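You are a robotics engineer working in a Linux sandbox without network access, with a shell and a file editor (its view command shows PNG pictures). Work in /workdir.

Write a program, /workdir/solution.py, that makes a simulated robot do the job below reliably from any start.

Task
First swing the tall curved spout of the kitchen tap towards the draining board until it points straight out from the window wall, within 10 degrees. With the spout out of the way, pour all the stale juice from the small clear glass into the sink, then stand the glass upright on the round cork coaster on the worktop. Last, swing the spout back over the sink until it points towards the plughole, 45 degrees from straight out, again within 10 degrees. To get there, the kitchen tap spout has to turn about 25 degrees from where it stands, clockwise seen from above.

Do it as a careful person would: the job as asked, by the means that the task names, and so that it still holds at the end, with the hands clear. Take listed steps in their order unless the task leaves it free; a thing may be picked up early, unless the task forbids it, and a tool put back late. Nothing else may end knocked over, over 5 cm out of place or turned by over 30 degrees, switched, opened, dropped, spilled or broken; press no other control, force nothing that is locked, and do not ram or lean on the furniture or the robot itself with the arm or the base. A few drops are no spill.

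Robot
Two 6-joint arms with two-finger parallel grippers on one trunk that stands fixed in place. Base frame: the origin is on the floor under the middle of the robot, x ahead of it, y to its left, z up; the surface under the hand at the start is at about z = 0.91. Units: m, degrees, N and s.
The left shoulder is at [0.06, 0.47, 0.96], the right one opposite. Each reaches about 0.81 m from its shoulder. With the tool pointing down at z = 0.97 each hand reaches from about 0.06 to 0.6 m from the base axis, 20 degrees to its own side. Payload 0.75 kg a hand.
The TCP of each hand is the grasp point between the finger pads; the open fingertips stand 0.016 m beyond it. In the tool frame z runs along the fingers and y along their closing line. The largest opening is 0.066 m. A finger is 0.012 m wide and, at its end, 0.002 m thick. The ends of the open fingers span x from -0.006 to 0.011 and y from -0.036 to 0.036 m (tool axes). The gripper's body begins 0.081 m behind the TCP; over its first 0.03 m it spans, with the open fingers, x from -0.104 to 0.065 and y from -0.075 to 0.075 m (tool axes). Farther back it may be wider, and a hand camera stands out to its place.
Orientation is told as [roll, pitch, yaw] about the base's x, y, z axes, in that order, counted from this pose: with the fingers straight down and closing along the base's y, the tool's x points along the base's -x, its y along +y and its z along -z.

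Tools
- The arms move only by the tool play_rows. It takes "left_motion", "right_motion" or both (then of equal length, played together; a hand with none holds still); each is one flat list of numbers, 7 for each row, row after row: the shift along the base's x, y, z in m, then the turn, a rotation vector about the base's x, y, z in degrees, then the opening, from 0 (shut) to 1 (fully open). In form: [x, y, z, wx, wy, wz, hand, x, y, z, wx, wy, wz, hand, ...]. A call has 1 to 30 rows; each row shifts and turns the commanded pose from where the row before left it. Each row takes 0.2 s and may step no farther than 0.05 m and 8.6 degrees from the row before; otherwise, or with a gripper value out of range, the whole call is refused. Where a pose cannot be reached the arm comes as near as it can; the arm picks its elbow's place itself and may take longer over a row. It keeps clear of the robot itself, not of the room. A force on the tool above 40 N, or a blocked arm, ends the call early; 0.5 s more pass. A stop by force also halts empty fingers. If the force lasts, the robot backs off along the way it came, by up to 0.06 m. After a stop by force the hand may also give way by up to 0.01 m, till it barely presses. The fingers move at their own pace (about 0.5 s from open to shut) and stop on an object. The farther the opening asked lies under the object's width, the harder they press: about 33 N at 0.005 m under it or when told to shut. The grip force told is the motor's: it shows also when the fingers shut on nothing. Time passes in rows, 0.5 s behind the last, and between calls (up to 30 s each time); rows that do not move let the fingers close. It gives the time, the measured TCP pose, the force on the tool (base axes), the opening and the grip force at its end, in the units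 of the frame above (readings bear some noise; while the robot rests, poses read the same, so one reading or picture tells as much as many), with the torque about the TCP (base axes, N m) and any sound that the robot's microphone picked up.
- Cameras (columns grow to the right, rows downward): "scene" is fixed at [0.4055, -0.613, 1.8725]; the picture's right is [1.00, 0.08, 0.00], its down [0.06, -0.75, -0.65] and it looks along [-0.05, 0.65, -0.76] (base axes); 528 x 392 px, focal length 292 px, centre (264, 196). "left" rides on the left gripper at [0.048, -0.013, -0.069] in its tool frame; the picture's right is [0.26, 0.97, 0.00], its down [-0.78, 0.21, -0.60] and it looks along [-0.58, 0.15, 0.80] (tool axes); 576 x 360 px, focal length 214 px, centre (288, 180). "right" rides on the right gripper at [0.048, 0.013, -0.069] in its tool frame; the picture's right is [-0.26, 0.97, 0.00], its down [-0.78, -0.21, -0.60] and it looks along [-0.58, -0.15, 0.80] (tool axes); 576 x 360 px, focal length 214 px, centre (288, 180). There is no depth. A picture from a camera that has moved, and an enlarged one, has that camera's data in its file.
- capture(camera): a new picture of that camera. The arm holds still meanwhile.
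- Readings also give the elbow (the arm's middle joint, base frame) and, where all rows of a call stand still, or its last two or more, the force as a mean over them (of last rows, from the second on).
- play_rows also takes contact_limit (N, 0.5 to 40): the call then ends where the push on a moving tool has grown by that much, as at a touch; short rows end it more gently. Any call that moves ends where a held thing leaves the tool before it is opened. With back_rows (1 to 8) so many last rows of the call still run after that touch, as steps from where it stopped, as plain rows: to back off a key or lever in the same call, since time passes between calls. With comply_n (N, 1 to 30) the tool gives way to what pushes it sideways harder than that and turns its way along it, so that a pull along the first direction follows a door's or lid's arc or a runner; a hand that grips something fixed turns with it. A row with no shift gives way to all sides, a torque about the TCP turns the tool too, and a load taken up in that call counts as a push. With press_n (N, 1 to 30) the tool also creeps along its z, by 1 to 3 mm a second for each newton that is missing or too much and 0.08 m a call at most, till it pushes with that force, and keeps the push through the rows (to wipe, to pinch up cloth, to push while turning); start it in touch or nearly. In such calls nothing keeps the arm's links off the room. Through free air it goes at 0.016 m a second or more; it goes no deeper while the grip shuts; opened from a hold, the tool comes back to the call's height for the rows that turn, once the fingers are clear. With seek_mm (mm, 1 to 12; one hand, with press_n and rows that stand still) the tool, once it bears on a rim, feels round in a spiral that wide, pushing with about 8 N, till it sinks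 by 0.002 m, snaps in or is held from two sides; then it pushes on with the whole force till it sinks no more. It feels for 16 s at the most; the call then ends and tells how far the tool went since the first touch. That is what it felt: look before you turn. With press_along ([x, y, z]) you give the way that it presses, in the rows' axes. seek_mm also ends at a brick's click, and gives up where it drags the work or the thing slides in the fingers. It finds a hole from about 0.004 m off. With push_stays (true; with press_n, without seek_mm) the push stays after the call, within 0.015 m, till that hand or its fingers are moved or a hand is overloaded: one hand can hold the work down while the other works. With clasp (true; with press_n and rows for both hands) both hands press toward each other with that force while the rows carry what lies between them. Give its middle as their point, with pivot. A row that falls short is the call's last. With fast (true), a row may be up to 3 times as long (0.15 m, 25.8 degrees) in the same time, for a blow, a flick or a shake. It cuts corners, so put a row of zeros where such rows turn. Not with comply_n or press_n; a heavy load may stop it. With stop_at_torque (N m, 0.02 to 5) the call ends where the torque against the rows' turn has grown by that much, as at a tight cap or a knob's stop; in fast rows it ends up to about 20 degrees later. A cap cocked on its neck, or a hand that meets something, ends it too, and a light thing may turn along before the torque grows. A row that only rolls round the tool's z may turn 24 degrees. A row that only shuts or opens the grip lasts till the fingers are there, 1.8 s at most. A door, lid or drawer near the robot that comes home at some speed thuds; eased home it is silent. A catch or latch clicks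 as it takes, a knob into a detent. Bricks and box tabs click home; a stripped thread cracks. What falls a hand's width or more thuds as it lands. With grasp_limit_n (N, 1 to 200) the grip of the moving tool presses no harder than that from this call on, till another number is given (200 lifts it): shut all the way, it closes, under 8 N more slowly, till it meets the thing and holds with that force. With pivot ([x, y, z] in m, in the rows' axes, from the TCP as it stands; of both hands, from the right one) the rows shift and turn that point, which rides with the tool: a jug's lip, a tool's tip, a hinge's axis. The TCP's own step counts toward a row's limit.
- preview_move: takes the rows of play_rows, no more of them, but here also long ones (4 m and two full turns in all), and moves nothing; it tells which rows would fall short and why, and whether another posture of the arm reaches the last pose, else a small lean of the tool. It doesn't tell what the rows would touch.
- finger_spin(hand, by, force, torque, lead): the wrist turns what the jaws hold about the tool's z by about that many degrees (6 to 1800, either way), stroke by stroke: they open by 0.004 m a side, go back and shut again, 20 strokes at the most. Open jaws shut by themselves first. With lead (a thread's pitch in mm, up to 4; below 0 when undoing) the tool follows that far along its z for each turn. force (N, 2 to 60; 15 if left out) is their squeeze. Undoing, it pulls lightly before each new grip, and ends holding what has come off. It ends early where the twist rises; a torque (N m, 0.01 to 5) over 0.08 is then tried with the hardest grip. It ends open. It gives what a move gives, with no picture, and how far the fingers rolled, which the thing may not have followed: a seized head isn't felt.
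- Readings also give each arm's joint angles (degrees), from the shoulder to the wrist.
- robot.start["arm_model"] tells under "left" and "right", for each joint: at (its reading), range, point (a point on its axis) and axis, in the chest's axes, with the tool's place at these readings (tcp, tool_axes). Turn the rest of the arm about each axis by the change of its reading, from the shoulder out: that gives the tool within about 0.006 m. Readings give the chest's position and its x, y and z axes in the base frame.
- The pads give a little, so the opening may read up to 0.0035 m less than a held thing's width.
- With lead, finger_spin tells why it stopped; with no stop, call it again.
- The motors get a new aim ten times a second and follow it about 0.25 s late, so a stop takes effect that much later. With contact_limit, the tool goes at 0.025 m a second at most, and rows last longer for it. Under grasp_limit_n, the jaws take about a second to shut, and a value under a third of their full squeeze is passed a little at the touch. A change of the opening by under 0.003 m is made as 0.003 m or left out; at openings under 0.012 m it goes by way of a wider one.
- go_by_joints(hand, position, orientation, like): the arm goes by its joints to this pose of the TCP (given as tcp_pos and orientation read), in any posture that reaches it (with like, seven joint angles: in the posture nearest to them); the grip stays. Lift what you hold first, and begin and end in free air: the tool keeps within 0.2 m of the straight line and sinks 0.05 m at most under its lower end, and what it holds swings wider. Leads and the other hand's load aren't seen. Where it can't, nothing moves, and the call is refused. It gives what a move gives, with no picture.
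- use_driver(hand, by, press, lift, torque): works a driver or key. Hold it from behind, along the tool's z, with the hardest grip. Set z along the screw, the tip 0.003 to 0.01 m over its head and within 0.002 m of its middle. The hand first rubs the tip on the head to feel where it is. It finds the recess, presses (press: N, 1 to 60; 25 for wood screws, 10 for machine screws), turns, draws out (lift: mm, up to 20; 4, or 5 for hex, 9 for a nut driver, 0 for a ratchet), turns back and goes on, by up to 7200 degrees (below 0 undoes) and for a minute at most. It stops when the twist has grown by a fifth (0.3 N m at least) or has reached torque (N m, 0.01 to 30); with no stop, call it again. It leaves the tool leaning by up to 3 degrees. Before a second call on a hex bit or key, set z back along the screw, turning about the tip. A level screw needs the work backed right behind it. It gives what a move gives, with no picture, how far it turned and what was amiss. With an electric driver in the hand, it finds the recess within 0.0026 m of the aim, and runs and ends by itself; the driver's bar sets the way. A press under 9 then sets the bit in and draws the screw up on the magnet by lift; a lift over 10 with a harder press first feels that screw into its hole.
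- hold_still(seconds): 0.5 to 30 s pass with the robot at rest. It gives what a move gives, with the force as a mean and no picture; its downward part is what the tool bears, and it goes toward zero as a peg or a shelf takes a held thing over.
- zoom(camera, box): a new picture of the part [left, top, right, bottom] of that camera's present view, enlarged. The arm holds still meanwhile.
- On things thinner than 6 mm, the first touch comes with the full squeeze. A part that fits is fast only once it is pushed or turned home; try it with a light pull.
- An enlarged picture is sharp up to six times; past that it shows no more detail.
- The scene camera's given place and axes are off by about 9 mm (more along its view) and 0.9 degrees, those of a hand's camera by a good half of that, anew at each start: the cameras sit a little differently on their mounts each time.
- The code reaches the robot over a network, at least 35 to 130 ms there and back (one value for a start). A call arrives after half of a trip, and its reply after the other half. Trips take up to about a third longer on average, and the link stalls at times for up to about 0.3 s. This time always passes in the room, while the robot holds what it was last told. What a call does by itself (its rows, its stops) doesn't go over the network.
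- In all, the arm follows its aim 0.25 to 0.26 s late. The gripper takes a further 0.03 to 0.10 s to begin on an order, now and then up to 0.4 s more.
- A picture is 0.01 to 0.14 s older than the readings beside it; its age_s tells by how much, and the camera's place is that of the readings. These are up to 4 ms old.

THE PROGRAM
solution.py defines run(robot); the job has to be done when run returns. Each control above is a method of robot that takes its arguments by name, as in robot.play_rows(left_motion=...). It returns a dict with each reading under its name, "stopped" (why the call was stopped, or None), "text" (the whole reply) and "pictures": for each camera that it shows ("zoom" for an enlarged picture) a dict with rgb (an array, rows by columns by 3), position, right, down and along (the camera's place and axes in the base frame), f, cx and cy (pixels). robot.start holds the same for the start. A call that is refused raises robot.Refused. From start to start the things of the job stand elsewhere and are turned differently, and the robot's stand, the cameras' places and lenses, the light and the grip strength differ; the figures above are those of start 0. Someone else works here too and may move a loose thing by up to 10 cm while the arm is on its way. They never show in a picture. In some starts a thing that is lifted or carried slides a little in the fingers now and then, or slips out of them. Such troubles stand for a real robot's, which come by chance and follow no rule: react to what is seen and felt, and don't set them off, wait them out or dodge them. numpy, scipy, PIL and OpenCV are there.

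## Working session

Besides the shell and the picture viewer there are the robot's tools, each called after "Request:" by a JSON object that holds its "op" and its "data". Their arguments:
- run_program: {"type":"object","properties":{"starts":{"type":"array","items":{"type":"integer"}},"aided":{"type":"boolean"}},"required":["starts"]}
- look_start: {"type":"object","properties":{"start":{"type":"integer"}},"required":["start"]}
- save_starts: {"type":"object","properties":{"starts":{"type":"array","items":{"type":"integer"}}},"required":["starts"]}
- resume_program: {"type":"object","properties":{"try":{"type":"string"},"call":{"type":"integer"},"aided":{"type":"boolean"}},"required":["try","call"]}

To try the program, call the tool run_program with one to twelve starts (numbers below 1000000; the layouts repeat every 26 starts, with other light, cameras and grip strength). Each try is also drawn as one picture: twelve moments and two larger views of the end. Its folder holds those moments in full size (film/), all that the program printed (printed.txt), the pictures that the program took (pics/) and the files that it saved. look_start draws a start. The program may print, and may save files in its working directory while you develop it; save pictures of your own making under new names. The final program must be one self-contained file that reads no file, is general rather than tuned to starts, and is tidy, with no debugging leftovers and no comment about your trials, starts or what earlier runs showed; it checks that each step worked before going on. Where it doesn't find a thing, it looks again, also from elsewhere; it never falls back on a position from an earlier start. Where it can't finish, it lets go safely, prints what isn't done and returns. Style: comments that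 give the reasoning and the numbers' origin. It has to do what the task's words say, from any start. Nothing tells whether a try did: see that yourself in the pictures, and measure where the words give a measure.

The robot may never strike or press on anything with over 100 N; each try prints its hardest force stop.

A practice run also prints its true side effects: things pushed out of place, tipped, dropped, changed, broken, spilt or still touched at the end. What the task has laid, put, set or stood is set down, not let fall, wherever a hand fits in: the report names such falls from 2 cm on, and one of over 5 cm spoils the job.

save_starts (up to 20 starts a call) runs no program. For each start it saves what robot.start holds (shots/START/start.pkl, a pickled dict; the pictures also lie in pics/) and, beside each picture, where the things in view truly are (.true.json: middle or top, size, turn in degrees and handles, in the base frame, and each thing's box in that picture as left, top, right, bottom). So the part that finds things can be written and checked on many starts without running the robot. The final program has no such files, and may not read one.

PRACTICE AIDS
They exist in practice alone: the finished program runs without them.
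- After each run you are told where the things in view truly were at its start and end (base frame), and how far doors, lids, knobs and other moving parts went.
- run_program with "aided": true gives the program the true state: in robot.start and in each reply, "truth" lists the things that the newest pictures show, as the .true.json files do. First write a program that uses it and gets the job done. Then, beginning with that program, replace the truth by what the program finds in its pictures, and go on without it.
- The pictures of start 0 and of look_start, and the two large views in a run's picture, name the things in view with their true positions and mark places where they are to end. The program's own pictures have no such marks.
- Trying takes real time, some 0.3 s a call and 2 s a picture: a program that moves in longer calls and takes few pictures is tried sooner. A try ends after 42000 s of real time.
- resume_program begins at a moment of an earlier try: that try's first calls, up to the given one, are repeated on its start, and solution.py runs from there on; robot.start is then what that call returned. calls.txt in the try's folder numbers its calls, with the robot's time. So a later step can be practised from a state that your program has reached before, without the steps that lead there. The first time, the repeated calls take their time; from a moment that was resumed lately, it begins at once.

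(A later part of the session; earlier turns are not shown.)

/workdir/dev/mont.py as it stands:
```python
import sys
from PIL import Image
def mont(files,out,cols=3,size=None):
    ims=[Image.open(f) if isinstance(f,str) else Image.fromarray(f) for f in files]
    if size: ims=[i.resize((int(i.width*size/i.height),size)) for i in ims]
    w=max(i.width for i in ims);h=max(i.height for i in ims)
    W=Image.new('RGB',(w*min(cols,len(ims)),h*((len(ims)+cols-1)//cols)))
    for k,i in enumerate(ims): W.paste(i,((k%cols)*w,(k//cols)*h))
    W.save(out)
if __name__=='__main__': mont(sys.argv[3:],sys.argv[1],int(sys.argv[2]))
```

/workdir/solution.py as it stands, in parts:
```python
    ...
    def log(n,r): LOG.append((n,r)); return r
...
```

View /workdir/pics/a.png

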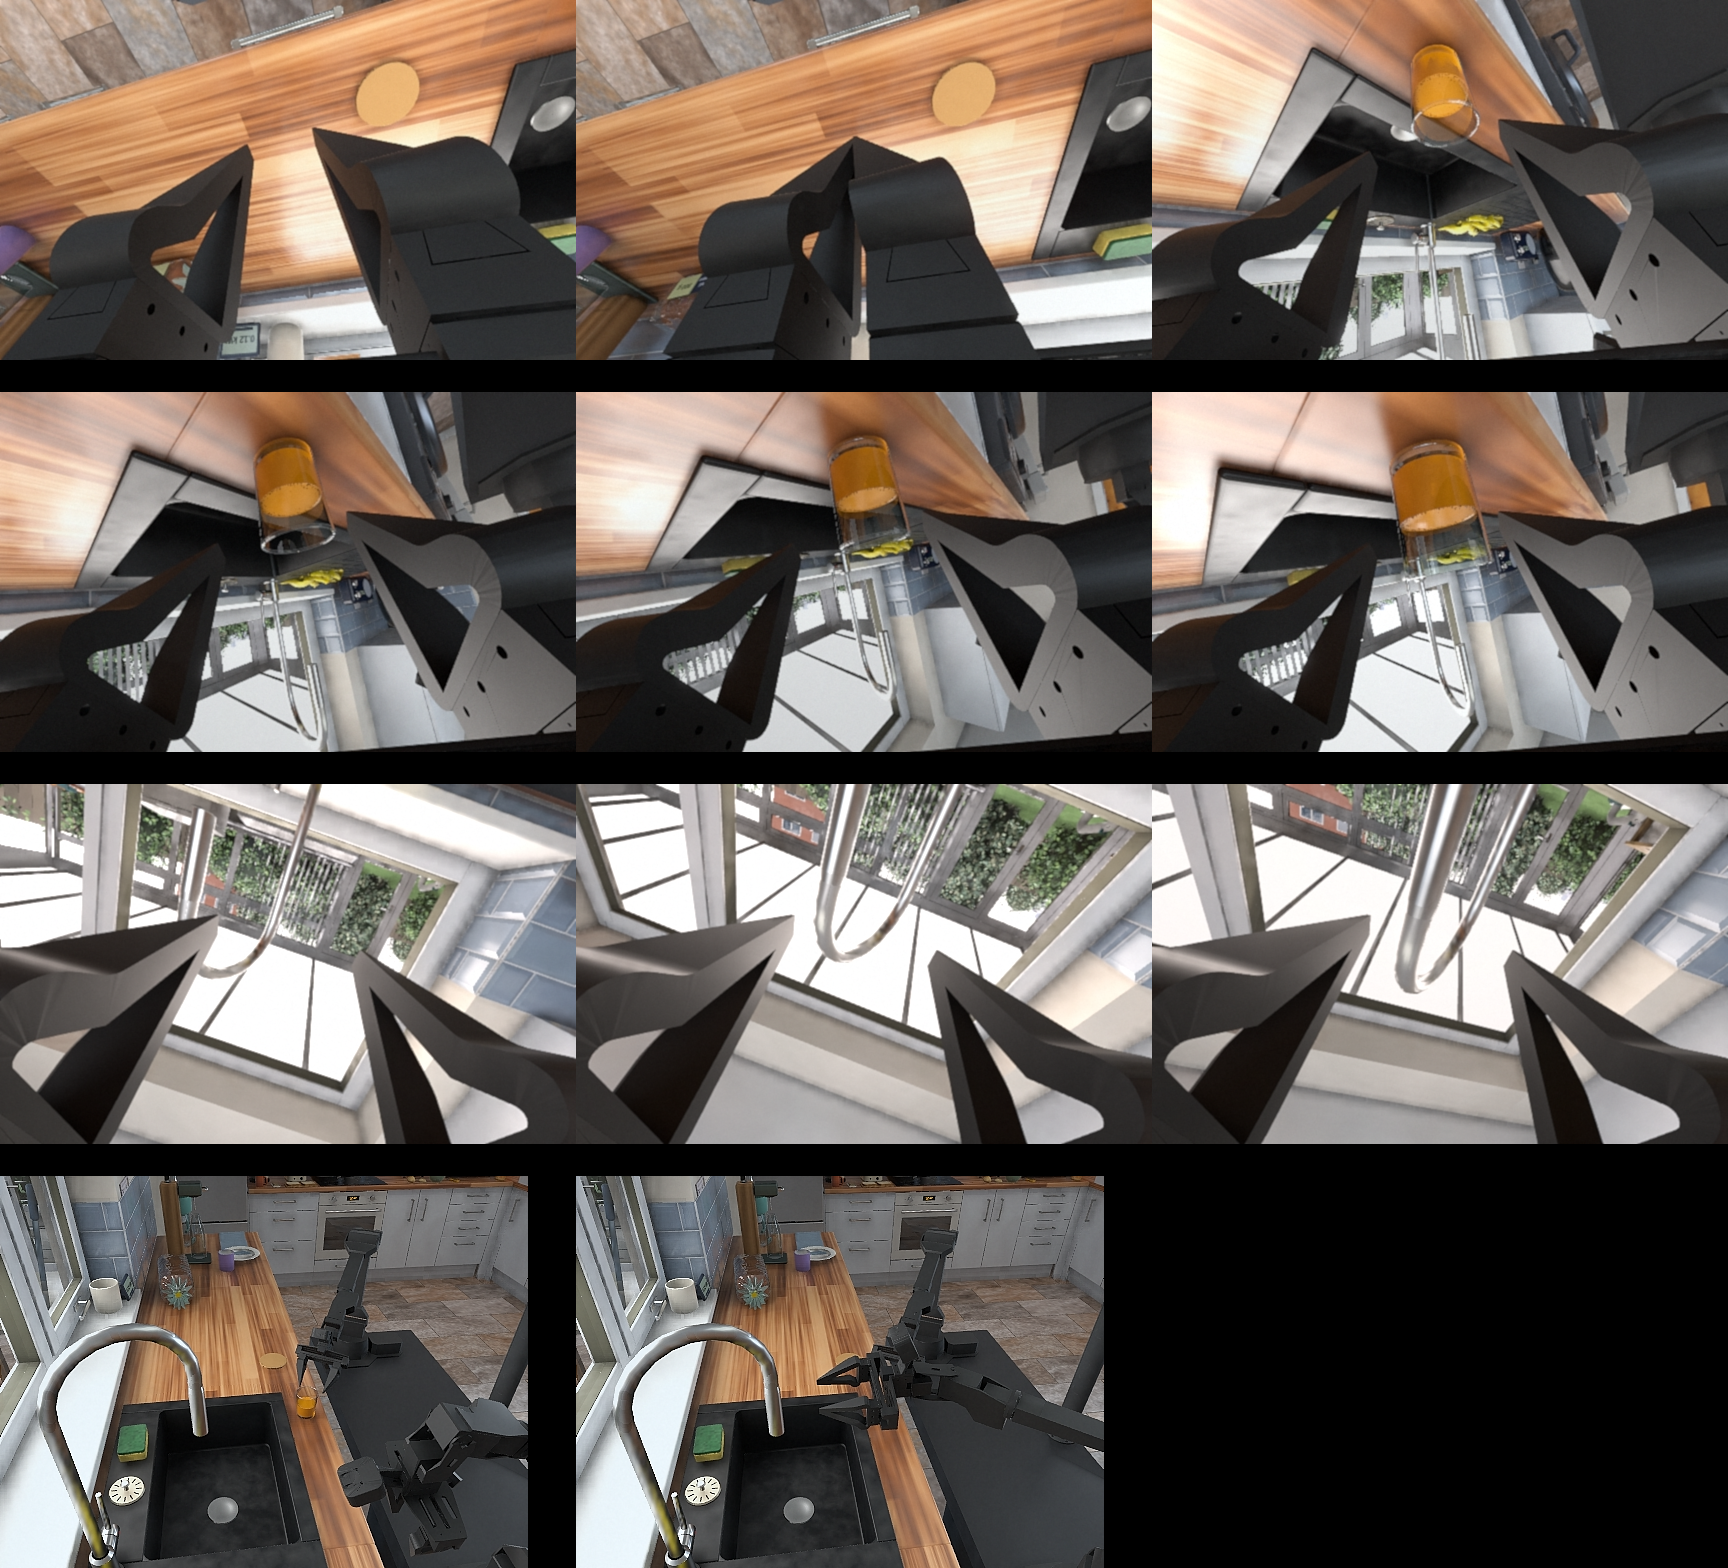

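```bash
cd /workdir; cat > dev/kin.py <<'E'
import numpy as np, pickle
from scipy.spatial.transform import Rotation as Rot
from scipy.optimize import least_squares
AM=pickle.load(open('/workdir/shots/0/start.pkl','rb'))['arm_model']
CH=np.array([0,0,.96])
IDX=[0,1,3,4,5,6]
def fk(h,q,pts=False):
    m=AM[h];R=np.eye(3);t=np.zeros(3);P=[]
    for k,i in enumerate(IDX):
        a=np.array(m['axis'][i]);p=np.array(m['point'][i])
        P.append(R@p+t+CH)
        Ri=Rot.from_rotvec(a/np.linalg.norm(a)*np.radians(q[k]-m['at'][i])).as_matrix()
        t=t+R@(p-Ri@p);R=R@Ri
    out=(R@np.array(m['tcp'])+t+CH,R@np.array(m['tool_axes']).T)
    return out+(P,) if pts else out
def ik(h,p,R,q0):
    lim=np.array([AM[h]['range'][i] for i in IDX])
    def f(q):
        a,b=fk(h,q);return np.r_[(a-p)*1000,Rot.from_matrix(b@R.T).as_rotvec()*200,(q-q0)*.002]
    s=least_squares(f,np.clip(q0,lim[:,0]+.1,lim[:,1]-.1),bounds=(lim[:,0],lim[:,1]));return s.x,np.abs(s.fun[:6]).max()
def tool(az,el):
    az,el=np.radians([az,el]); z=np.array([np.cos(az)*np.cos(el),np.sin(az)*np.cos(el),-np.sin(el)]); y=np.array([-np.sin(az),np.cos(az),0]); return np.c_[np.cross(y,z),y,z]
E
cd dev; cat > t1.py <<'E'
from kin import *
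np.set_printoptions(precision=0,suppress=True,linewidth=150)
for g in ([.28,-.12],[.29,-.01],[.31,-.245],[.41,-.2],[.335,-.44],[.5,-.21],[.26,-.3],[.28,-.5]):
  for el in (25,35,45,55):
    az=np.degrees(np.arctan2(g[1]+.47,g[0]-.06)); s=''
    for back in (.09,0):
        p=np.array([*g,.95])-back*np.array([np.cos(np.radians(az)),np.sin(np.radians(az)),0])
        q,e=ik('right',p,tool(az,el),np.array([az,0,120,0,20,0.])); s+=f' {q} {e:.0f}'
    print(g,el,s)
print('pour')
for el in (35,45):
 for az in (30,45,60):
  for sg in (1,-1):
    q=np.array([az,20,90,0,20,0.]);print(el,az,sg)
    for th in range(0,131,10):
        a=np.array([np.cos(np.radians(az)),np.sin(np.radians(az)),0])
        R=Rot.from_rotvec(a*np.radians(th*sg)).as_matrix()@tool(az,el)
        q,e,=ik('right',np.array([.54,.03,1.05]),R,q)
        if th in(0,60,120): print('   ',th,q,round(e),np.round(fk('right',q,True)[2][4]*1000))
E
python3 t1.py
```

```text
[0.28, -0.12] 25  [ 58. -21. 160.   0. -24.  -0.] 0 [ 58.  -4. 144.   0. -25.  -0.] 0
[0.28, -0.12] 35  [ 58. -24. 154.  -0.  -5.  -0.] 0 [ 58.  -6. 138.  -0.  -7.  -0.] 0
[0.28, -0.12] 45  [ 58. -24. 148.   0.  11.  -0.] 0 [ 58.  -6. 131.   0.  10.  -0.] 0
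[0.28, -0.12] 55  [ 58. -21. 141.   0.  26.  -0.] 0 [ 58.  -4. 124.   0.  25.  -0.] 0
[0.29, -0.01] 25  [ 63.  -2. 142.   0. -24.  -0.] 0 [ 63.  11. 123.   0. -19.  -0.] 0
[0.29, -0.01] 35  [ 63.  -4. 136.  -0.  -7.  -0.] 0 [ 63.  10. 117.  -0.  -2.   0.] 0
[0.29, -0.01] 45  [ 63.  -4. 129.   0.  10.  -0.] 0 [ 63.  11. 110.   0.  15.  -0.] 0
[0.29, -0.01] 55  [ 63.  -2. 122.   0.  25.  -0.] 0 [ 63.  13. 101.   0.  31.  -0.] 0
[0.31, -0.245] 25  [ 42. -47. 172.   0. -10.  -0.] 0 [ 42. -19. 158.   0. -25.  -0.] 0
[0.31, -0.245] 35  [ 42. -48. 166.   0.   7.  -0.] 0 [ 42. -21. 152.  -0.  -6.  -0.] 0
[0.31, -0.245] 45  [ 42. -45. 159.   0.  21.  -0.] 0 [ 42. -21. 146.   0.  11.  -0.] 0
[0.31, -0.245] 55  [ 42. -40. 152.   0.  32.  -0.] 0 [ 42. -18. 138.   0.  25.  -0.] 0
[0.41, -0.2] 25  [ 38. -15. 155.   0. -25.  -0.] 0 [ 38.   1. 138.   0. -24.  -0.] 0
[0.41, -0.2] 35  [ 38. -18. 150.  -0.  -7.  -0.] 0 [ 38.  -1. 132.  -0.  -6.  -0.] 0
[0.41, -0.2] 45  [ 38. -18. 143.   0.  10.  -0.] 0 [ 38.  -1. 126.   0.  11.  -0.] 0
[0.41, -0.2] 55  [ 38. -15. 136.   0.  25.  -0.] 0 [ 38.   1. 118.   0.  26.  -0.] 0
[0.335, -0.44] 25  [  6. -85. 177.  -0.  23.   0.] 0 [  6. -35. 168.   0. -18.  -0.] 0
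[0.335, -0.44] 35  [  6. -76. 171.  -0.  30.  -0.] 0 [  6. -37. 162.   0.   0.  -0.] 0
[0.335, -0.44] 45  [  6. -67. 165.   0.  37.  -0.] 0 [  6. -36. 155.   0.  16.  -0.] 0
[0.335, -0.44] 55  [  6. -58. 159.   0.  44.  -0.] 0 [  6. -32. 148.   0.  29.  -0.] 0
[0.5, -0.21] 25  [ 31.  -3. 142.   0. -24.  -0.] 0 [ 31.  11. 123.   0. -19.  -0.] 0
[0.5, -0.21] 35  [ 31.  -5. 137.  -0.  -7.  -0.] 0 [ 31.  10. 118.  -0.  -2.   0.] 0
[0.5, -0.21] 45  [ 31.  -5. 130.   0.  10.  -0.] 0 [ 31.  10. 110.   0.  14.  -0.] 0
[0.5, -0.21] 55  [ 31.  -3. 122.   0.  25.  -0.] 0 [ 31.  13. 102.   0.  30.  -0.] 0
[0.26, -0.3] 25  [ 40. -96. 177.   0.  34.  -0.] 0 [ 40. -40. 170.   0. -15.  -0.] 0
[0.26, -0.3] 35  [ 40. -83. 171.  -0.  37.  -0.] 0 [ 40. -42. 164.   0.   3.  -0.] 0
[0.26, -0.3] 45  [ 40. -73. 166.   0.  42.  -0.] 0 [ 40. -40. 157.   0.  18.  -0.] 0
[0.26, -0.3] 55  [ 40. -63. 160.   0.  48.  -0.] 0 [ 40. -35. 150.   0.  30.  -0.] 0
[0.28, -0.5] 25  [  -8. -104.  173.    0.   50.   -0.] 17 [ -8. -60. 175.  -0.   0.   0.] 0
[0.28, -0.5] 35  [  -8. -104.  170.    0.   59.   -0.] 1 [ -8. -58. 168.   0.  15.  -0.] 0
[0.28, -0.5] 45  [ -8. -90. 166.   0.  59.  -0.] 0 [ -8. -53. 162.   0.  26.  -0.] 0
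[0.28, -0.5] 55  [ -8. -78. 162.   0.  61.  -0.] 0 [ -8. -47. 155.   0.  36.  -0.] 0
pour
35 30 1
    0 [ 51.  40.  48. -26.  42.  32.] 0 [ 398.  -52. 1165.]
    60 [ 41.  34.  69.  77.  20. -17.] 0 [ 448. -138. 1107.]
    120 [ 41.  43.  76. 154.  50. -41.] 0 [ 448. -138.  993.]
35 30 -1
    0 [ 51.  40.  48. -26.  42.  32.] 0 [ 398.  -52. 1165.]
    60 [ 60.  56.  28. -68.  65.  10.] 0 [ 349.   34. 1107.]
    120 [  60.   60.   44. -114.   68.   -3.] 0 [349.  34. 993.]
35 45 1
    0 [47. 37. 52. -2. 36.  3.] 0 [ 424.  -86. 1165.]
    60 [ 36.  40.  58.  74.  40. -18.] 0 [ 495. -156. 1107.]
    120 [ 36.  48.  66. 132.  57. -20.] 0 [ 495. -156.  993.]
35 45 -1
    0 [47. 37. 52. -2. 36.  3.] 0 [ 424.  -86. 1165.]
    60 [ 57.  42.  56. -73.  43.  18.] 0 [ 354.  -15. 1107.]
    120 [  57.   49.   64. -129.   58.   17.] 0 [354. -15. 993.]
35 60 1
    0 [ 42.  39.  49.  23.  41. -28.] 0 [ 458. -112. 1165.]
    60 [ 33.  53.  35.  69.  61. -13.] 0 [ 544. -161. 1107.]
    120 [ 33.  57.  48. 116.  66.  -0.] 0 [ 544. -161.  993.]
35 60 -1
    0 [ 42.  39.  49.  23.  41. -28.] 0 [ 458. -112. 1165.]
    60 [ 53.  35.  67. -77.  23.  18.] 0 [ 372.  -62. 1107.]
    120 [  53.   44.   75. -150.   51.   37.] 0 [372. -62. 993.]
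45 30 1
    0 [ 50.  53.  18. -15.  67.  21.] 0 [ 418.  -41. 1191.]
    60 [38. 38. 59. 64. 35. -5.] 0 [ 479. -147. 1121.]
    120 [ 38.  48.  69. 143.  58. -33.] 0 [ 479. -147.  979.]
45 30 -1
    0 [ 50.  53.  18. -15.  67.  21.] 0 [ 418.  -41. 1191.]
    60 [ 61.  64.  11. -65.  75.   2.] 12 [ 346.   42. 1113.]
    120 [  61.   70.   25. -113.   73.  -11.] 5 [352.  55. 981.]
45 45 1
    0 [46. 47. 29. -1. 59.  2.] 0 [ 440.  -70. 1191.]
    60 [34. 48. 42. 64. 55. -6.] 0 [ 527. -156. 1121.]
    120 [ 34.  55.  55. 126.  65. -13.] 0 [ 527. -156.  979.]
45 45 -1
    0 [46. 47. 29. -1. 59.  2.] 0 [ 440.  -70. 1191.]
    60 [ 59.  50.  37. -64.  59.   5.] 0 [ 354.   17. 1121.]
    120 [  59.   57.   52. -123.   66.   10.] 0 [354.  17. 979.]
45 60 1
    0 [ 43.  51.  22.  14.  64. -18.] 0 [ 469.  -92. 1191.]
    60 [32. 64. 11. 64. 74. -1.] 9 [ 558. -162. 1114.]
    120 [ 32.  70.  25. 114.  72.  10.] 2 [ 572. -155.  980.]
45 60 -1
    0 [ 43.  51.  22.  14.  64. -18.] 0 [ 469.  -92. 1191.]
    60 [ 55.  39.  57. -64.  38.   5.] 0 [ 363.  -31. 1121.]
    120 [  55.   49.   68. -140.   59.   29.] 0 [363. -31. 979.]
```

```bash
cd /workdir; cat > dev/aided1.py <<'E'
import numpy as np, pickle
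from scipy.spatial.transform import Rotation as Rot
R0=np.diag([-1.,1,-1])
UP=np.array([0,0,1.])
def proj(p,X):
    d=np.asarray(X)-p['position']; return np.array([p['cx']+p['f']*d@p['right']/(d@p['along']),p['cy']+p['f']*d@p['down']/(d@p['along'])])
def tool(az,el):
    az,el=np.radians([az,el]); z=np.array([np.cos(az)*np.cos(el),np.sin(az)*np.cos(el),-np.sin(el)]); y=np.array([-np.sin(az),np.cos(az),0]); return np.c_[np.cross(y,z),y,z]
def hd(az): return np.array([np.cos(np.radians(az)),np.sin(np.radians(az)),0])
def rot(a,d): return Rot.from_rotvec(np.asarray(a)*np.radians(d)).as_matrix()
class B:
    def __init__(s,robot):
        s.robot=robot;s.r=robot.start;s.log=[('start',robot.start)];s.o={'left':1,'right':1};s.T={};s.upd(robot.start)
    def upd(s,r):
        for t in r.get('truth',[]): s.T[t['name']]=t
    def pose(s,h): return np.array(s.r[h+'_tcp_pos']), Rot.from_euler('xyz',s.r[h+'_orientation'],degrees=True).as_matrix()@R0
    def cap(s,c,n=''):
        r=s.robot.capture(camera=c);s.upd(r);s.log.append((n,dict(r,state={k:v for k,v in s.r.items() if k not in('pictures','truth','text')})));return r['pictures'][c]
    def zoom(s,c,box,n=''):
        r=s.robot.zoom(camera=c,box=[int(b) for b in box]);s.upd(r);s.log.append((n,dict(r,state={k:v for k,v in s.r.items() if k not in('pictures','truth','text')})));return r['pictures']['zoom']
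    def zs(s,X,w,n=''):
        p=s.robot.start['pictures']['scene'];u=proj(p,X);w=w*p['f']/np.linalg.norm(X-p['position'])
        return s.zoom('scene',[max(0,u[0]-w*1.35),max(0,u[1]-w),min(528,u[0]+w*1.35),min(392,u[1]+w)],n)
    def path(s,h,poses,step=.03,ang=6,n='',**kw):
        p0,Ra=s.pose(h);rows=[]
        for p,R in poses:
            d=p-p0; w=np.degrees(Rot.from_matrix(R@Ra.T).as_rotvec())
            k=int(max(np.linalg.norm(d)/step,np.linalg.norm(w)/ang))+1
            rows+=[list(d/k)+list(w/k)+[s.o[h]]]*k;p0,Ra=p,R
        for i in range(0,len(rows),30):
            s.r=r=s.robot.play_rows(**{h+'_motion':[float(x) for row in rows[i:i+30] for x in row]},**kw);s.upd(r)
            if r['stopped']: break
        p1,R1=s.pose(h); print(f"{r['t']:.1f}",n,h,'err',np.round((p1-p)*1000,1),np.round(np.degrees(Rot.from_matrix(R1@R.T).as_rotvec()),1),r['stopped'],r[h+'_force'],r[h+'_opening'],r[h+'_grasp_force'],r[h+'_joint angles'],[k for k in r if 'sound' in k and r[k]] or '')
    def go(s,h,p,R,it=1,**kw):
        for k in range(it): s.path(h,[(p,R)],**kw)
    def grip(s,h,o,**kw):
        s.o[h]=o;s.r=r=s.robot.play_rows(**{h+'_motion':[0,0,0,0,0,0,o]*3},**kw);print('grip',h,r[h+'_opening'],r[h+'_grasp_force'],r['stopped'],r[h+'_force'])
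def run(robot):
    b=B(robot)
    try: job(b)
    finally: pickle.dump(b.log,open('log.pkl','wb'))
def job(b):
    piv=np.array(b.T['kitchen tap spout']['pivot']);piv[2]=1.235
    def sp(a): return piv-.21*hd(a)
    def swing(a0,a1,az0):
        R=tool(az0,10);p=sp(a0)
        b.go('left',p-R[:,2]*.09,R,2);b.cap('left','tap_pre');b.go('left',p,R,2);b.cap('left','tap_at')
        b.grip('left',0,grasp_limit_n=15)
        A=np.linspace(a0,a1,int(abs(a1-a0)/2.5)+1)[1:]
        b.path('left',[(sp(a),tool(az0+a-a0,10)) for a in A],n='swing')
        b.cap('scene');print('  spout',b.T['kitchen tap spout']['now'])
        R=tool(az0+a1-a0,10);b.go('left',sp(a1),R)
        b.cap('scene');print('  spout',b.T['kitchen tap spout']['now'])
        b.grip('left',1);b.go('left',sp(a1)-R[:,2]*.1,R)
        b.cap('scene');print('  spout',b.T['kitchen tap spout']['now'])
    swing(25,2,5)
    b.go('left',np.array([.3,.47,1.2]),tool(0,60))
    b.cap('scene');g=np.array(b.T['small glass']['centre'])
    b.cap('right','cal')
    EL=45
    for tries in range(3):
        g=np.array(b.T['small glass']['centre']);g[2]=.95
        az=np.degrees(np.arctan2(g[1]+.47,g[0]-.06));R=tool(az,EL);a=hd(az)
        b.go('right',g-a*.09+UP*.09,R,2);b.cap('right','g1')
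        b.go('right',g-a*.075+UP*.02,R,2);b.cap('right','g2');b.zoom('right',[150,0,440,200],'g2z')
        b.cap('scene');print('glass',b.T['small glass']['centre'])
        if np.linalg.norm(np.array(b.T['small glass']['centre'])[:2]-g[:2])<.003: break
    b.go('right',g-a*.05+UP*.005,R,2);b.cap('right','g3');b.zoom('right',[150,0,440,200],'g3z');b.zs(g,.07,'sg3')
    b.go('right',g,R,2,step=.012);b.cap('right','g4');b.zs(g,.07,'sg4');print('glass',b.T['small glass'])
    b.grip('right',0,grasp_limit_n=200);b.cap('right','g5');b.zs(g,.07,'sg5');print('glass',b.T['small glass'])
    b.go('right',g+UP*.03,R,step=.01);b.cap('right','g6');b.cap('scene');print('glass',b.T['small glass'],b.pose('right')[0])
    k=np.array(b.T['kitchen sink']['top']);P=np.array([k[0]-.03,k[1]-.07,1.02])
    az1=25
    b.path('right',[(np.array([g[0],g[1],1.0]),R),(P,tool(az1,EL))],step=.02);b.cap('right','p0');b.cap('scene','p0');print('glass',b.T['small glass'],b.pose('right')[0])
    def pp(th):
        Q=rot(UP,-th*.35)@rot(hd(az1+25),th);return P+UP*.02*min(th/90,1),Q@tool(az1,EL)
    t0=0
    for t1 in (40,60,75,90,105,120):
        b.path('right',[pp(t) for t in np.arange(t0+5,t1+1,5)],ang=3,n=f'pour{t1}');t0=t1
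        b.cap('right',f'p{t1}');b.zs(P-UP*.06,.2,f'sp{t1}');print('glass',b.T['small glass'])
    b.robot.hold_still(seconds=2)
    b.path('right',[pp(t) for t in np.arange(115,-1,-5)],n='back')
    b.cap('right','e0');b.cap('scene');print('glass',b.T['small glass'],b.pose('right')[0])
    c=np.array(b.T['coaster']['centre']);c[2]=.956
    az=np.degrees(np.arctan2(c[1]+.47,c[0]-.06));R=tool(az,EL)
    b.go('right',c+UP*.06-hd(az)*.05,R);b.cap('right','c0');b.cap('scene');print('coaster',b.T['coaster']['centre'])
    c=np.array(b.T['coaster']['centre']);c[2]=.956
    b.go('right',c+UP*.025,R,2);b.cap('right','c1');b.cap('scene');print('glass',b.T['small glass'],b.pose('right')[0])
    b.go('right',c+UP*.008,R,step=.005);b.cap('scene');print('glass',b.T['small glass']['centre'],b.pose('right')[0])
    b.go('right',c-UP*.02,R,step=.004,contact_limit=6);b.cap('scene');print('glass',b.T['small glass'],b.pose('right')[0]);print(b.r['text'])
    b.grip('right',1);b.cap('right','c2')
    p,R=b.pose('right');b.go('right',p-hd(az)*.06+UP*.03,R,step=.015);b.cap('right','c3');b.go('right',p-hd(az)*.07+UP*.15,R)
    b.zs(c,.08,'end');print('glass',b.T['small glass'])
    swing(b.T['kitchen tap spout']['now'],45,-35)
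E
cp dev/aided1.py solution.py
```

```text
(no output)
```

Request:
{"op": "run_program", "data": {"starts": [2], "aided": true}}

```text
start 2: the program ran to its end; ended at 92 s after 96 calls; force stops 5, the hardest at 40 N; side effects: none; picture: runs/005_start2/film.png
truly, at the start (base frame, m): kitchen tap spout middle [0.696, 0.309, 1.279], turned to 25.0 degrees (shut 0.0, open 60.0); small glass middle [0.314, -0.067, 0.948], turned -162.0 degrees; kitchen sink top [0.56, 0.098, 0.748], turned -90.0 degrees; coaster middle [0.365, -0.334, 0.913], turned 59.0 degrees; cutlery top drawer middle [0.476, -0.458, 0.779], slid to 0.0 (shut 0.0, open 0.42); dish cloth middle [0.667, 0.489, 0.932], its own corners [[0.576, 0.519, 0.918], [0.657, 0.452, 0.918], [0.791, 0.464, 0.918], [0.705, 0.522, 0.957]], 28% lying open
truly, at the end (base frame, m): kitchen tap spout middle [0.71, 0.288, 1.279], turned to 42.6 degrees (shut 0.0, open 60.0); small glass middle [0.364, -0.335, 0.954], turned 177.0 degrees; kitchen sink top [0.56, 0.098, 0.748], turned -90.0 degrees; coaster middle [0.365, -0.334, 0.913], turned 59.0 degrees; kitchen tap lever middle [0.772, 0.285, 0.986], turned to 0.0 degrees (shut 0.0, open 40.0); sink plug middle [0.767, 0.15, 0.932], turned -90.0 degrees; sponge middle [0.768, 0.01, 0.933]
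truly, parts that move: kitchen tap spout turns from 0 (shut) to 60 (open) degrees: 25 at the start, -5.3 to 42.6 on the way, 42.6 at the end; cutlery top drawer slides from 0 (shut) to 420 (open) mm: 0 at the start, 0 to 0 on the way, 0 at the end; kitchen tap lever turns from 0 (shut) to 40 (open) degrees: 0 at the start, 0 to 0 on the way, 0 at the end
, 'tilt': 1, 'foot_top_z': [0.916, 0.992]} [ 0.3684 -0.3321  0.9564]
t: 69.4
left_tcp_pos: [0.2929, 0.4739, 1.2045]
left_orientation: [-0.1, -30.3, 0.0]
left_force: [-0.3, -0.5, -0.5]
left_wrist_torque: [0.03, -0.03, 0.04]
left_opening: 0.0658
left_grasp_force: 0.1
left_joint angles: [-1.8, -36.8, 0.0, 98.7, 1.0, 87.9, -1.6]
left_elbow: [-0.0718, 0.466, 1.2361]
right_tcp_pos: [0.3684, -0.3321, 0.9564]
right_orientation: [0.6, -45.7, 23.0]
right_force: [0.2, -2.3, -3.8]
right_wrist_torque: [0.3, -0.46, 0.01]
right_opening: 0.0506
right_grasp_force: 26.3
right_joint angles: [24.3, -21.7, 0.0, 145.0, -1.7, 11.1, 2.4]
right_elbow: [0.0088, -0.4929, 1.261]
right joints allow a turn about the tool's z of: [170.0, -180.0]
chest position: [0.0001, 0.0002, 0.96]
chest axes: [[1.0, 0.0, 0.0], [0.0, 1.0, -0.0001], [0.0, 0.0001, 1.0]]
stops so far: 5, the hardest at 40 N
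stopped in row 7 (right hand): the force on the tool changed by as much as was asked; the commanded pose now lies on the row's line, as far along as the tool got
grip right 0.0658 0.1 None [2.6, -0.9, 3.0]
73.4  right err [0.7 0.6 0.5] [-0.8  0.8  0.1] None [10.7, 6.6, 0.7] 0.0658 0.1 [24.8, -39.3, 0.0, 148.9, -2.0, 25.8, 2.6] 
74.8  right err [-0.8 -0.9 -7.4] [-0.1  1.2  0.2] None [1.5, 3.0, -8.7] 0.0658 0.0 [23.5, -45.4, 0.0, 129.9, 0.8, 50.9, -0.2] 
glass {'name': 'small glass', 'centre': [0.364, -0.335, 0.954], 'size': [0.06, 0.06, 0.075], 'yaw': 177.0, 'tilt': 0, 'foot_top_z': [0.916, 0.991]}
77.7  left err [-1.3  1.2 -4.7] [0.1 0.8 0.4] None [-10.7, 0.4, -7.4] 0.0658 0.1 [-9.7, -16.6, 0.0, 103.1, 71.6, 46.4, -74.3] 
78.5  left err [ 1.4 -0.8  0.1] [-0.4 -0.2 -0.3] None [-8.6, -1.8, -6.0] 0.0658 0.0 [-9.7, -16.0, 0.0, 102.3, 73.1, 46.8, -75.4] 
79.8  left err [-2.2  0.5 -0.7] [ 0.1  0.2 -0.3] None [-14.2, 2.2, -7.4] 0.0658 0.1 [0.6, -3.8, 0.0, 92.6, 70.9, 36.3, -73.7] 
80.6  left err [2.2 0.  1.1] [ 0.2 -0.5  0.3] None [-5.1, 1.3, 0.2] 0.0658 0.1 [1.0, -3.2, 0.0, 91.9, 71.0, 35.4, -74.1] 
grip left 0.0223 14.4 None [-4.7, -2.5, 0.5]
87.8 swing left err [-1.4  6.7 15.2] [ 0.7 -1.5  0.4] None [-14.1, 14.1, 0.0] 0.0212 14.3 [39.9, 27.9, 0.0, 46.3, -68.6, 57.2, 64.5] 
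  spout 42.5
88.7  left err [-1.3  6.6 15. ] [ 0.5 -1.5  0.6] None [-3.2, 6.4, 12.8] 0.0214 14.5 [40.0, 28.1, 0.0, 46.0, -68.7, 57.4, 64.7] 
  spout 42.6
grip left 0.066 0.1 None [0.5, 0.4, 4.2]
91.6  left err [  7.7  -8.1 -18.7] [ 1.2  1.5 -0.1] None [14.6, -17.0, 7.5] 0.066 0.1 [50.4, 17.8, 0.0, 63.6, -73.3, 65.3, 73.3] 
  spout 42.6
```

```bash
cd /workdir; head -64 runs/005_start2/printed.txt | sed "s/'name': 'small glass', //; s/'size': \[0.06, 0.06, 0.075\], //" | cut -c1-230
```

```text
3.4  left err [-0.5  2.9 -4.5] [0.4 0.8 0.3] None [-8.7, 10.4, -7.0] 0.066 0.0 [44.9, -4.5, 0.0, 90.7, -73.2, 52.1, 76.0] 
4.2  left err [ 0.7 -0.8  0.4] [ 0.1 -0.4  0.1] None [-9.5, 10.8, -7.6] 0.066 0.1 [45.2, -4.0, 0.0, 90.0, -74.4, 51.9, 77.0] 
5.4  left err [-2.5 -2.5 -1.5] [ 0.2 -0.4 -0.1] None [-12.9, 8.4, -6.5] 0.066 0.0 [35.8, 7.6, 0.0, 79.0, -71.8, 42.6, 73.9] 
6.2  left err [ 0.6 -0.8 -0.6] [ 0.   0.1 -0.2] None [-13.6, 8.8, -8.9] 0.066 0.1 [35.3, 8.0, 0.0, 78.0, -70.3, 42.4, 72.4] 
grip left 0.0237 15.9 None [-12.2, 5.6, -0.3]
12.2 swing left err [  8.1  -5.2 -11.7] [ 0.8  1.5 -0.6] None [12.1, -1.8, 3.4] 0.0209 15.7 [13.0, -5.0, 0.0, 95.0, 25.3, 13.0, -26.2] 
  spout -0.2
13.1  left err [  7.5   0.3 -11.5] [ 0.8  1.1 -0.3] None [25.7, -6.0, 2.7] 0.0209 16.3 [12.3, -5.4, 0.0, 95.7, 28.1, 12.5, -29.2] 
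  spout -1.9
grip left 0.0658 0.0 None [14.8, -0.5, 4.8]
16.0  left err [-0.4 -1.2 10.1] [-0.4 -0.9 -0.2] None [11.8, -3.1, 6.0] 0.0658 0.0 [10.7, -25.1, 0.0, 108.0, 25.1, 17.8, -25.3] 
  spout -1.9
18.5  left err [-5.1  2.8  0.6] [-0.2  0.1 -0.3] None [1.7, -1.3, -8.7] 0.0658 0.0 [-1.4, -36.6, 0.0, 99.3, 1.0, 87.5, -1.5] 
21.9  right err [ 0.7 -2.5  2.7] [ 0.4 -0.1 -0.5] None [0.7, 0.8, 8.0] 0.066 0.1 [57.5, -20.0, 0.0, 125.3, 0.0, 29.4, 0.2] 
22.7  right err [-0.7 -0.4 -1.8] [0.1 0.  0.3] None [0.4, -4.3, 4.6] 0.066 0.1 [57.7, -19.5, 0.0, 125.6, 0.7, 28.9, -0.9] 
24.0  right err [1.1 1.1 3. ] [0.  0.1 0.1] None [-0.5, 1.5, 7.1] 0.066 0.1 [57.7, -10.7, 0.0, 131.1, 0.5, 14.6, -0.6] 
24.8  right err [-0.3  0.7 -0.4] [0.1 0.  0.1] None [2.9, 0.6, 8.2] 0.066 0.0 [57.8, -10.6, 0.0, 131.7, 0.4, 13.9, -0.4] 
glass [0.314, -0.067, 0.948]
25.8  right err [-3.2 -5.7 -6.8] [-1.   0.2 -0. ] None [-5.4, -11.3, 0.8] 0.066 0.0 [57.9, -4.6, 0.0, 129.6, -2.1, 11.0, 1.9] 
26.6  right err [0.8 2.2 0.2] [ 0.2 -0.1 -0.1] None [-7.1, -11.2, -1.5] 0.066 0.2 [57.9, -4.1, 0.0, 127.9, -1.0, 11.0, 1.2] 
28.4  right err [-0.6  0.  -0.5] [ 0.1  0.  -0.1] None [-8.0, -12.0, -2.1] 0.066 0.1 [57.9, 4.6, 0.0, 118.5, -0.8, 11.8, 0.9] 
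29.2  right err [-0.2  1.1  0.2] [ 0.1  0.  -0. ] None [-8.1, -10.6, -1.2] 0.066 0.0 [57.9, 4.6, 0.0, 118.2, -0.6, 12.1, 0.7] 
glass {'centre': [0.314, -0.067, 0.948], 'yaw': -162.0, 'tilt': 0, 'foot_top_z': [0.91, 0.985]}
grip right 0.0543 31.3 None [-2.4, -4.5, 2.6]
glass {'centre': [0.317, -0.069, 0.948], 'yaw': -162.0, 'tilt': 0, 'foot_top_z': [0.91, 0.985]}
32.1  right err [  0.1  -1.3 -18.9] [-2.1  1.4 -0.2] None [0.1, 0.1, -12.0] 0.0543 30.9 [57.7, 3.8, 0.0, 115.6, 0.0, 18.1, 0.1] 
glass {'centre': [0.317, -0.071, 0.958], 'yaw': -163.0, 'tilt': 3, 'foot_top_z': [0.919, 0.998]} [ 0.3141 -0.0683  0.9611]
35.7  right err [-1.4  4.9 10. ] [ 0.6 -1.6  0.3] None [-21.1, -26.8, -10.1] 0.0543 30.5 [52.6, 46.5, 0.0, 35.2, -23.5, 57.4, 32.6] 
glass {'centre': [0.534, 0.031, 1.028], 'yaw': 165.0, 'tilt': 2, 'foot_top_z': [0.989, 1.067]} [0.5286 0.0329 1.03  ]
39.7 pour40 right err [  4.4   0.  -27.5] [-7.4 -1.9  1.2] stopped in row 17 (right hand): the force on the tool passed its limit at 40 N (the readings are from after the stop); the commanded pose is now the measured one [-5.9, -6
glass {'centre': [0.538, 0.026, 0.999], 'yaw': 154.0, 'tilt': 32, 'foot_top_z': [0.947, 1.051]}
41.2 pour60 right err [  2.7   2.5 -44.2] [-21.5  -9.3   7.5] stopped in row 4 (right hand): the force on the tool passed its limit at 40 N (the readings are from after the stop); the commanded pose is now the measured one [-25.3,
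glass {'centre': [0.536, 0.028, 0.986], 'yaw': 153.0, 'tilt': 36, 'foot_top_z': [0.934, 1.039]}
42.6 pour75 right err [  1.8   3.3 -64.7] [-31.5 -12.3  11.9] stopped in row 4 (right hand): the force on the tool passed its limit at 40 N (the readings are from after the stop); the commanded pose is now the measured one [-25.0,
glass {'centre': [0.535, 0.029, 0.969], 'yaw': 152.0, 'tilt': 41, 'foot_top_z': [0.916, 1.021]}
44.2 pour90 right err [  1.4   3.5 -83.9] [-41.3 -13.7  15.7] stopped in row 5 (right hand): the force on the tool passed its limit at 40 N (the readings are from after the stop); the commanded pose is now the measured one [-25.1,
glass {'centre': [0.535, 0.03, 0.953], 'yaw': 151.0, 'tilt': 47, 'foot_top_z': [0.9, 1.006]}
49.3 pour105 right err [  5.1   4.  -20.7] [-1.9  1.2 -1.9] None [16.7, 14.9, -4.6] 0.052 30.6 [40.8, 36.6, 0.0, 76.5, 123.6, 24.6, -10.7] 
glass {'centre': [0.536, 0.032, 1.022], 'yaw': -151.0, 'tilt': 102, 'foot_top_z': [0.974, 1.07]}
51.5 pour120 right err [-1.8  0.4 15.1] [ 0.6 -0.9 -0.3] None [9.8, 8.2, 0.0] 0.052 30.5 [42.4, 35.7, 0.0, 81.4, 154.0, 36.7, -29.4] 
glass {'centre': [0.529, 0.027, 1.058], 'yaw': -137.0, 'tilt': 119, 'foot_top_z': [1.003, 1.113]}
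60.1 back right err [ -1.2   0.5 -20.4] [-2.5  4.5  1.1] stopped in row 24 (right hand): the force on the tool passed its limit at 40 N (the readings are from after the stop); the commanded pose is now the measured one [-12.5, -17
glass {'centre': [0.528, 0.024, 0.998], 'yaw': 179.0, 'tilt': 5, 'foot_top_z': [0.957, 1.039]} [0.5288 0.0285 0.9996]
63.9  right err [ 2.   1.8 14.5] [ 1.  -0.2  0. ] None [9.9, 6.4, 1.9] 0.0508 26.3 [23.4, -40.8, 0.0, 141.6, 1.9, 33.7, -1.5] 
coaster [0.365, -0.334, 0.913]
65.2  right err [-3.5 -3.3  5.5] [ 0.3 -0.9 -0.3] None [0.2, -2.3, 6.7] 0.0506 26.9 [23.9, -27.4, 0.0, 142.8, -0.4, 18.7, 0.4] 
66.0  right err [-3.  -0.8 -5.4] [-0.2  0.6  0.3] None [-8.3, -2.7, -0.5] 0.0506 26.6 [23.9, -25.4, 0.0, 142.8, 1.1, 18.3, -1.3] 
glass {'centre': [0.358, -0.337, 0.972], 'yaw': 178.0, 'tilt': 1, 'foot_top_z': [0.934, 1.01]} [ 0.362  -0.3348  0.9756]
67.4  right err [3.4 2.5 5.3] [ 0.2 -0.5  0.2] None [0.3, 1.4, 8.1] 0.0506 26.3 [24.2, -23.3, 0.0, 143.3, -0.2, 14.7, 0.2] 
glass [0.365, -0.334, 0.966] [ 0.3684 -0.3315  0.9693]
69.4  right err [ 3.4  1.9 20.4] [ 0.7 -0.5 -0.6] stopped in row 7 (right hand): the force on the tool changed by as much as was asked; the commanded pose now lies on the row's line, as far along as the tool got [0.2, -2.3, -3.8] 
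glass {'centre': [0.365, -0.335, 0.954], 'yaw': 177.0, 'tilt': 1, 'foot_top_z': [0.916, 0.992]} [ 0.3684 -0.3321  0.9564]
t: 69.4
left_tcp_pos: [0.2929, 0.4739, 1.2045]
left_orientation: [-0.1, -30.3, 0.0]
left_force: [-0.3, -0.5, -0.5]
left_wrist_torque: [0.03, -0.03, 0.04]
left_opening: 0.0658
left_grasp_force: 0.1
left_joint angles: [-1.8, -36.8, 0.0, 98.7, 1.0, 87.9, -1.6]
left_elbow: [-0.0718, 0.466, 1.2361]
right_tcp_pos: [0.3684, -0.3321, 0.9564]
right_orientation: [0.6, -45.7, 23.0]
right_force: [0.2, -2.3, -3.8]
```

View /workdir/runs/005_start2/film.png

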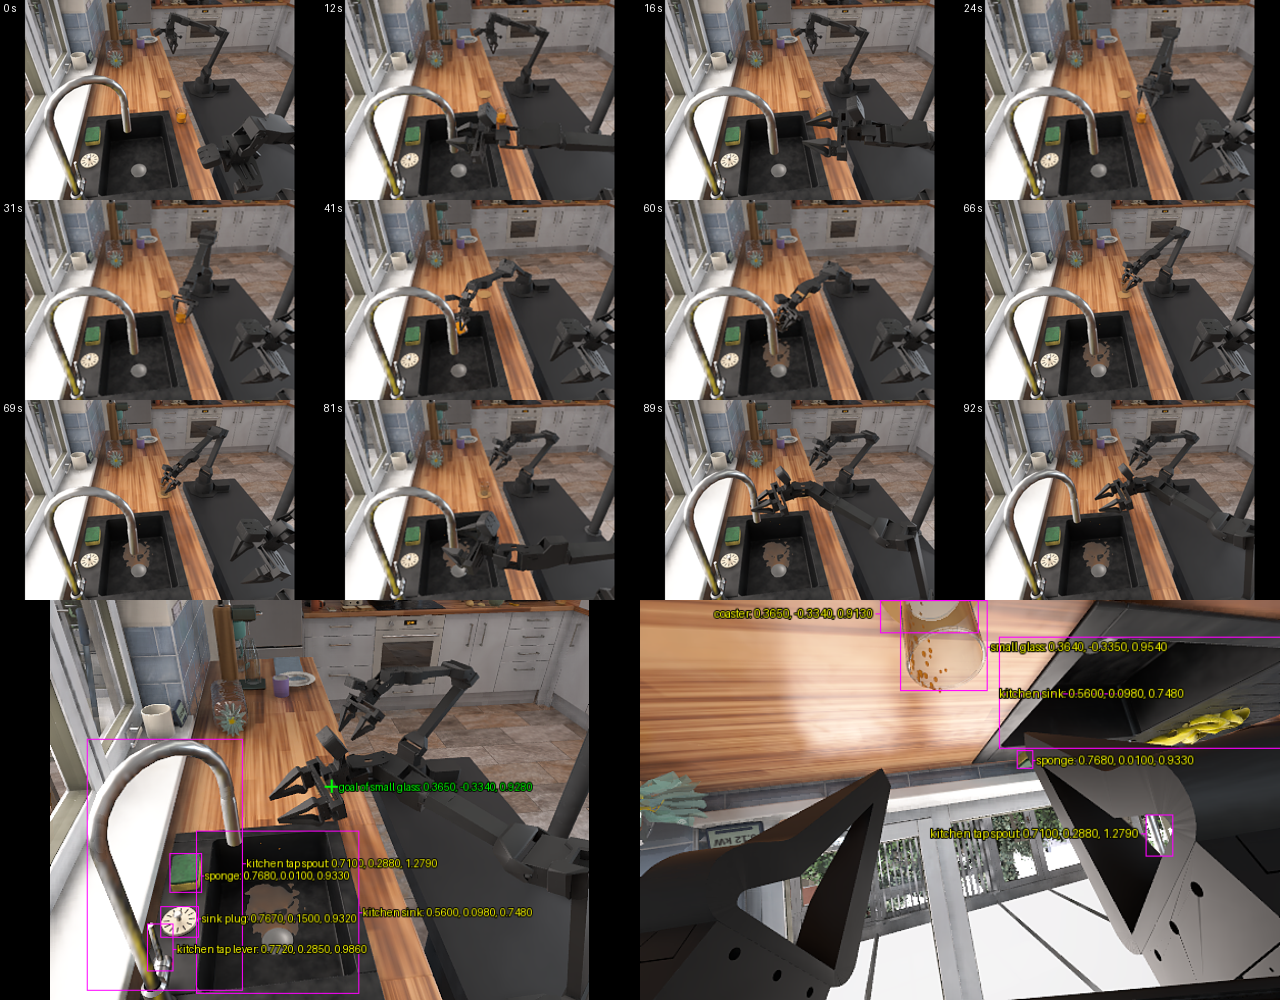

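```bash
cd /workdir; cat > dev/show.py <<'E'
import sys,pickle
sys.path.insert(0,'/workdir/dev')
from mont import mont
L=pickle.load(open(sys.argv[1]+'/log.pkl','rb'))
ims=[]
for n in sys.argv[3:]:
    for k,r in L:
        if k==n: ims+= [p['rgb'] for p in r['pictures'].values()]
mont(ims,'/workdir/pics/a.png',int(sys.argv[2]))
E
python3 dev/show.py runs/005_start2 3 g2z g3z sg4 g4 g5 p60 p105 p120 e0 sp105 c0 c1
```

```text
(no output)
```

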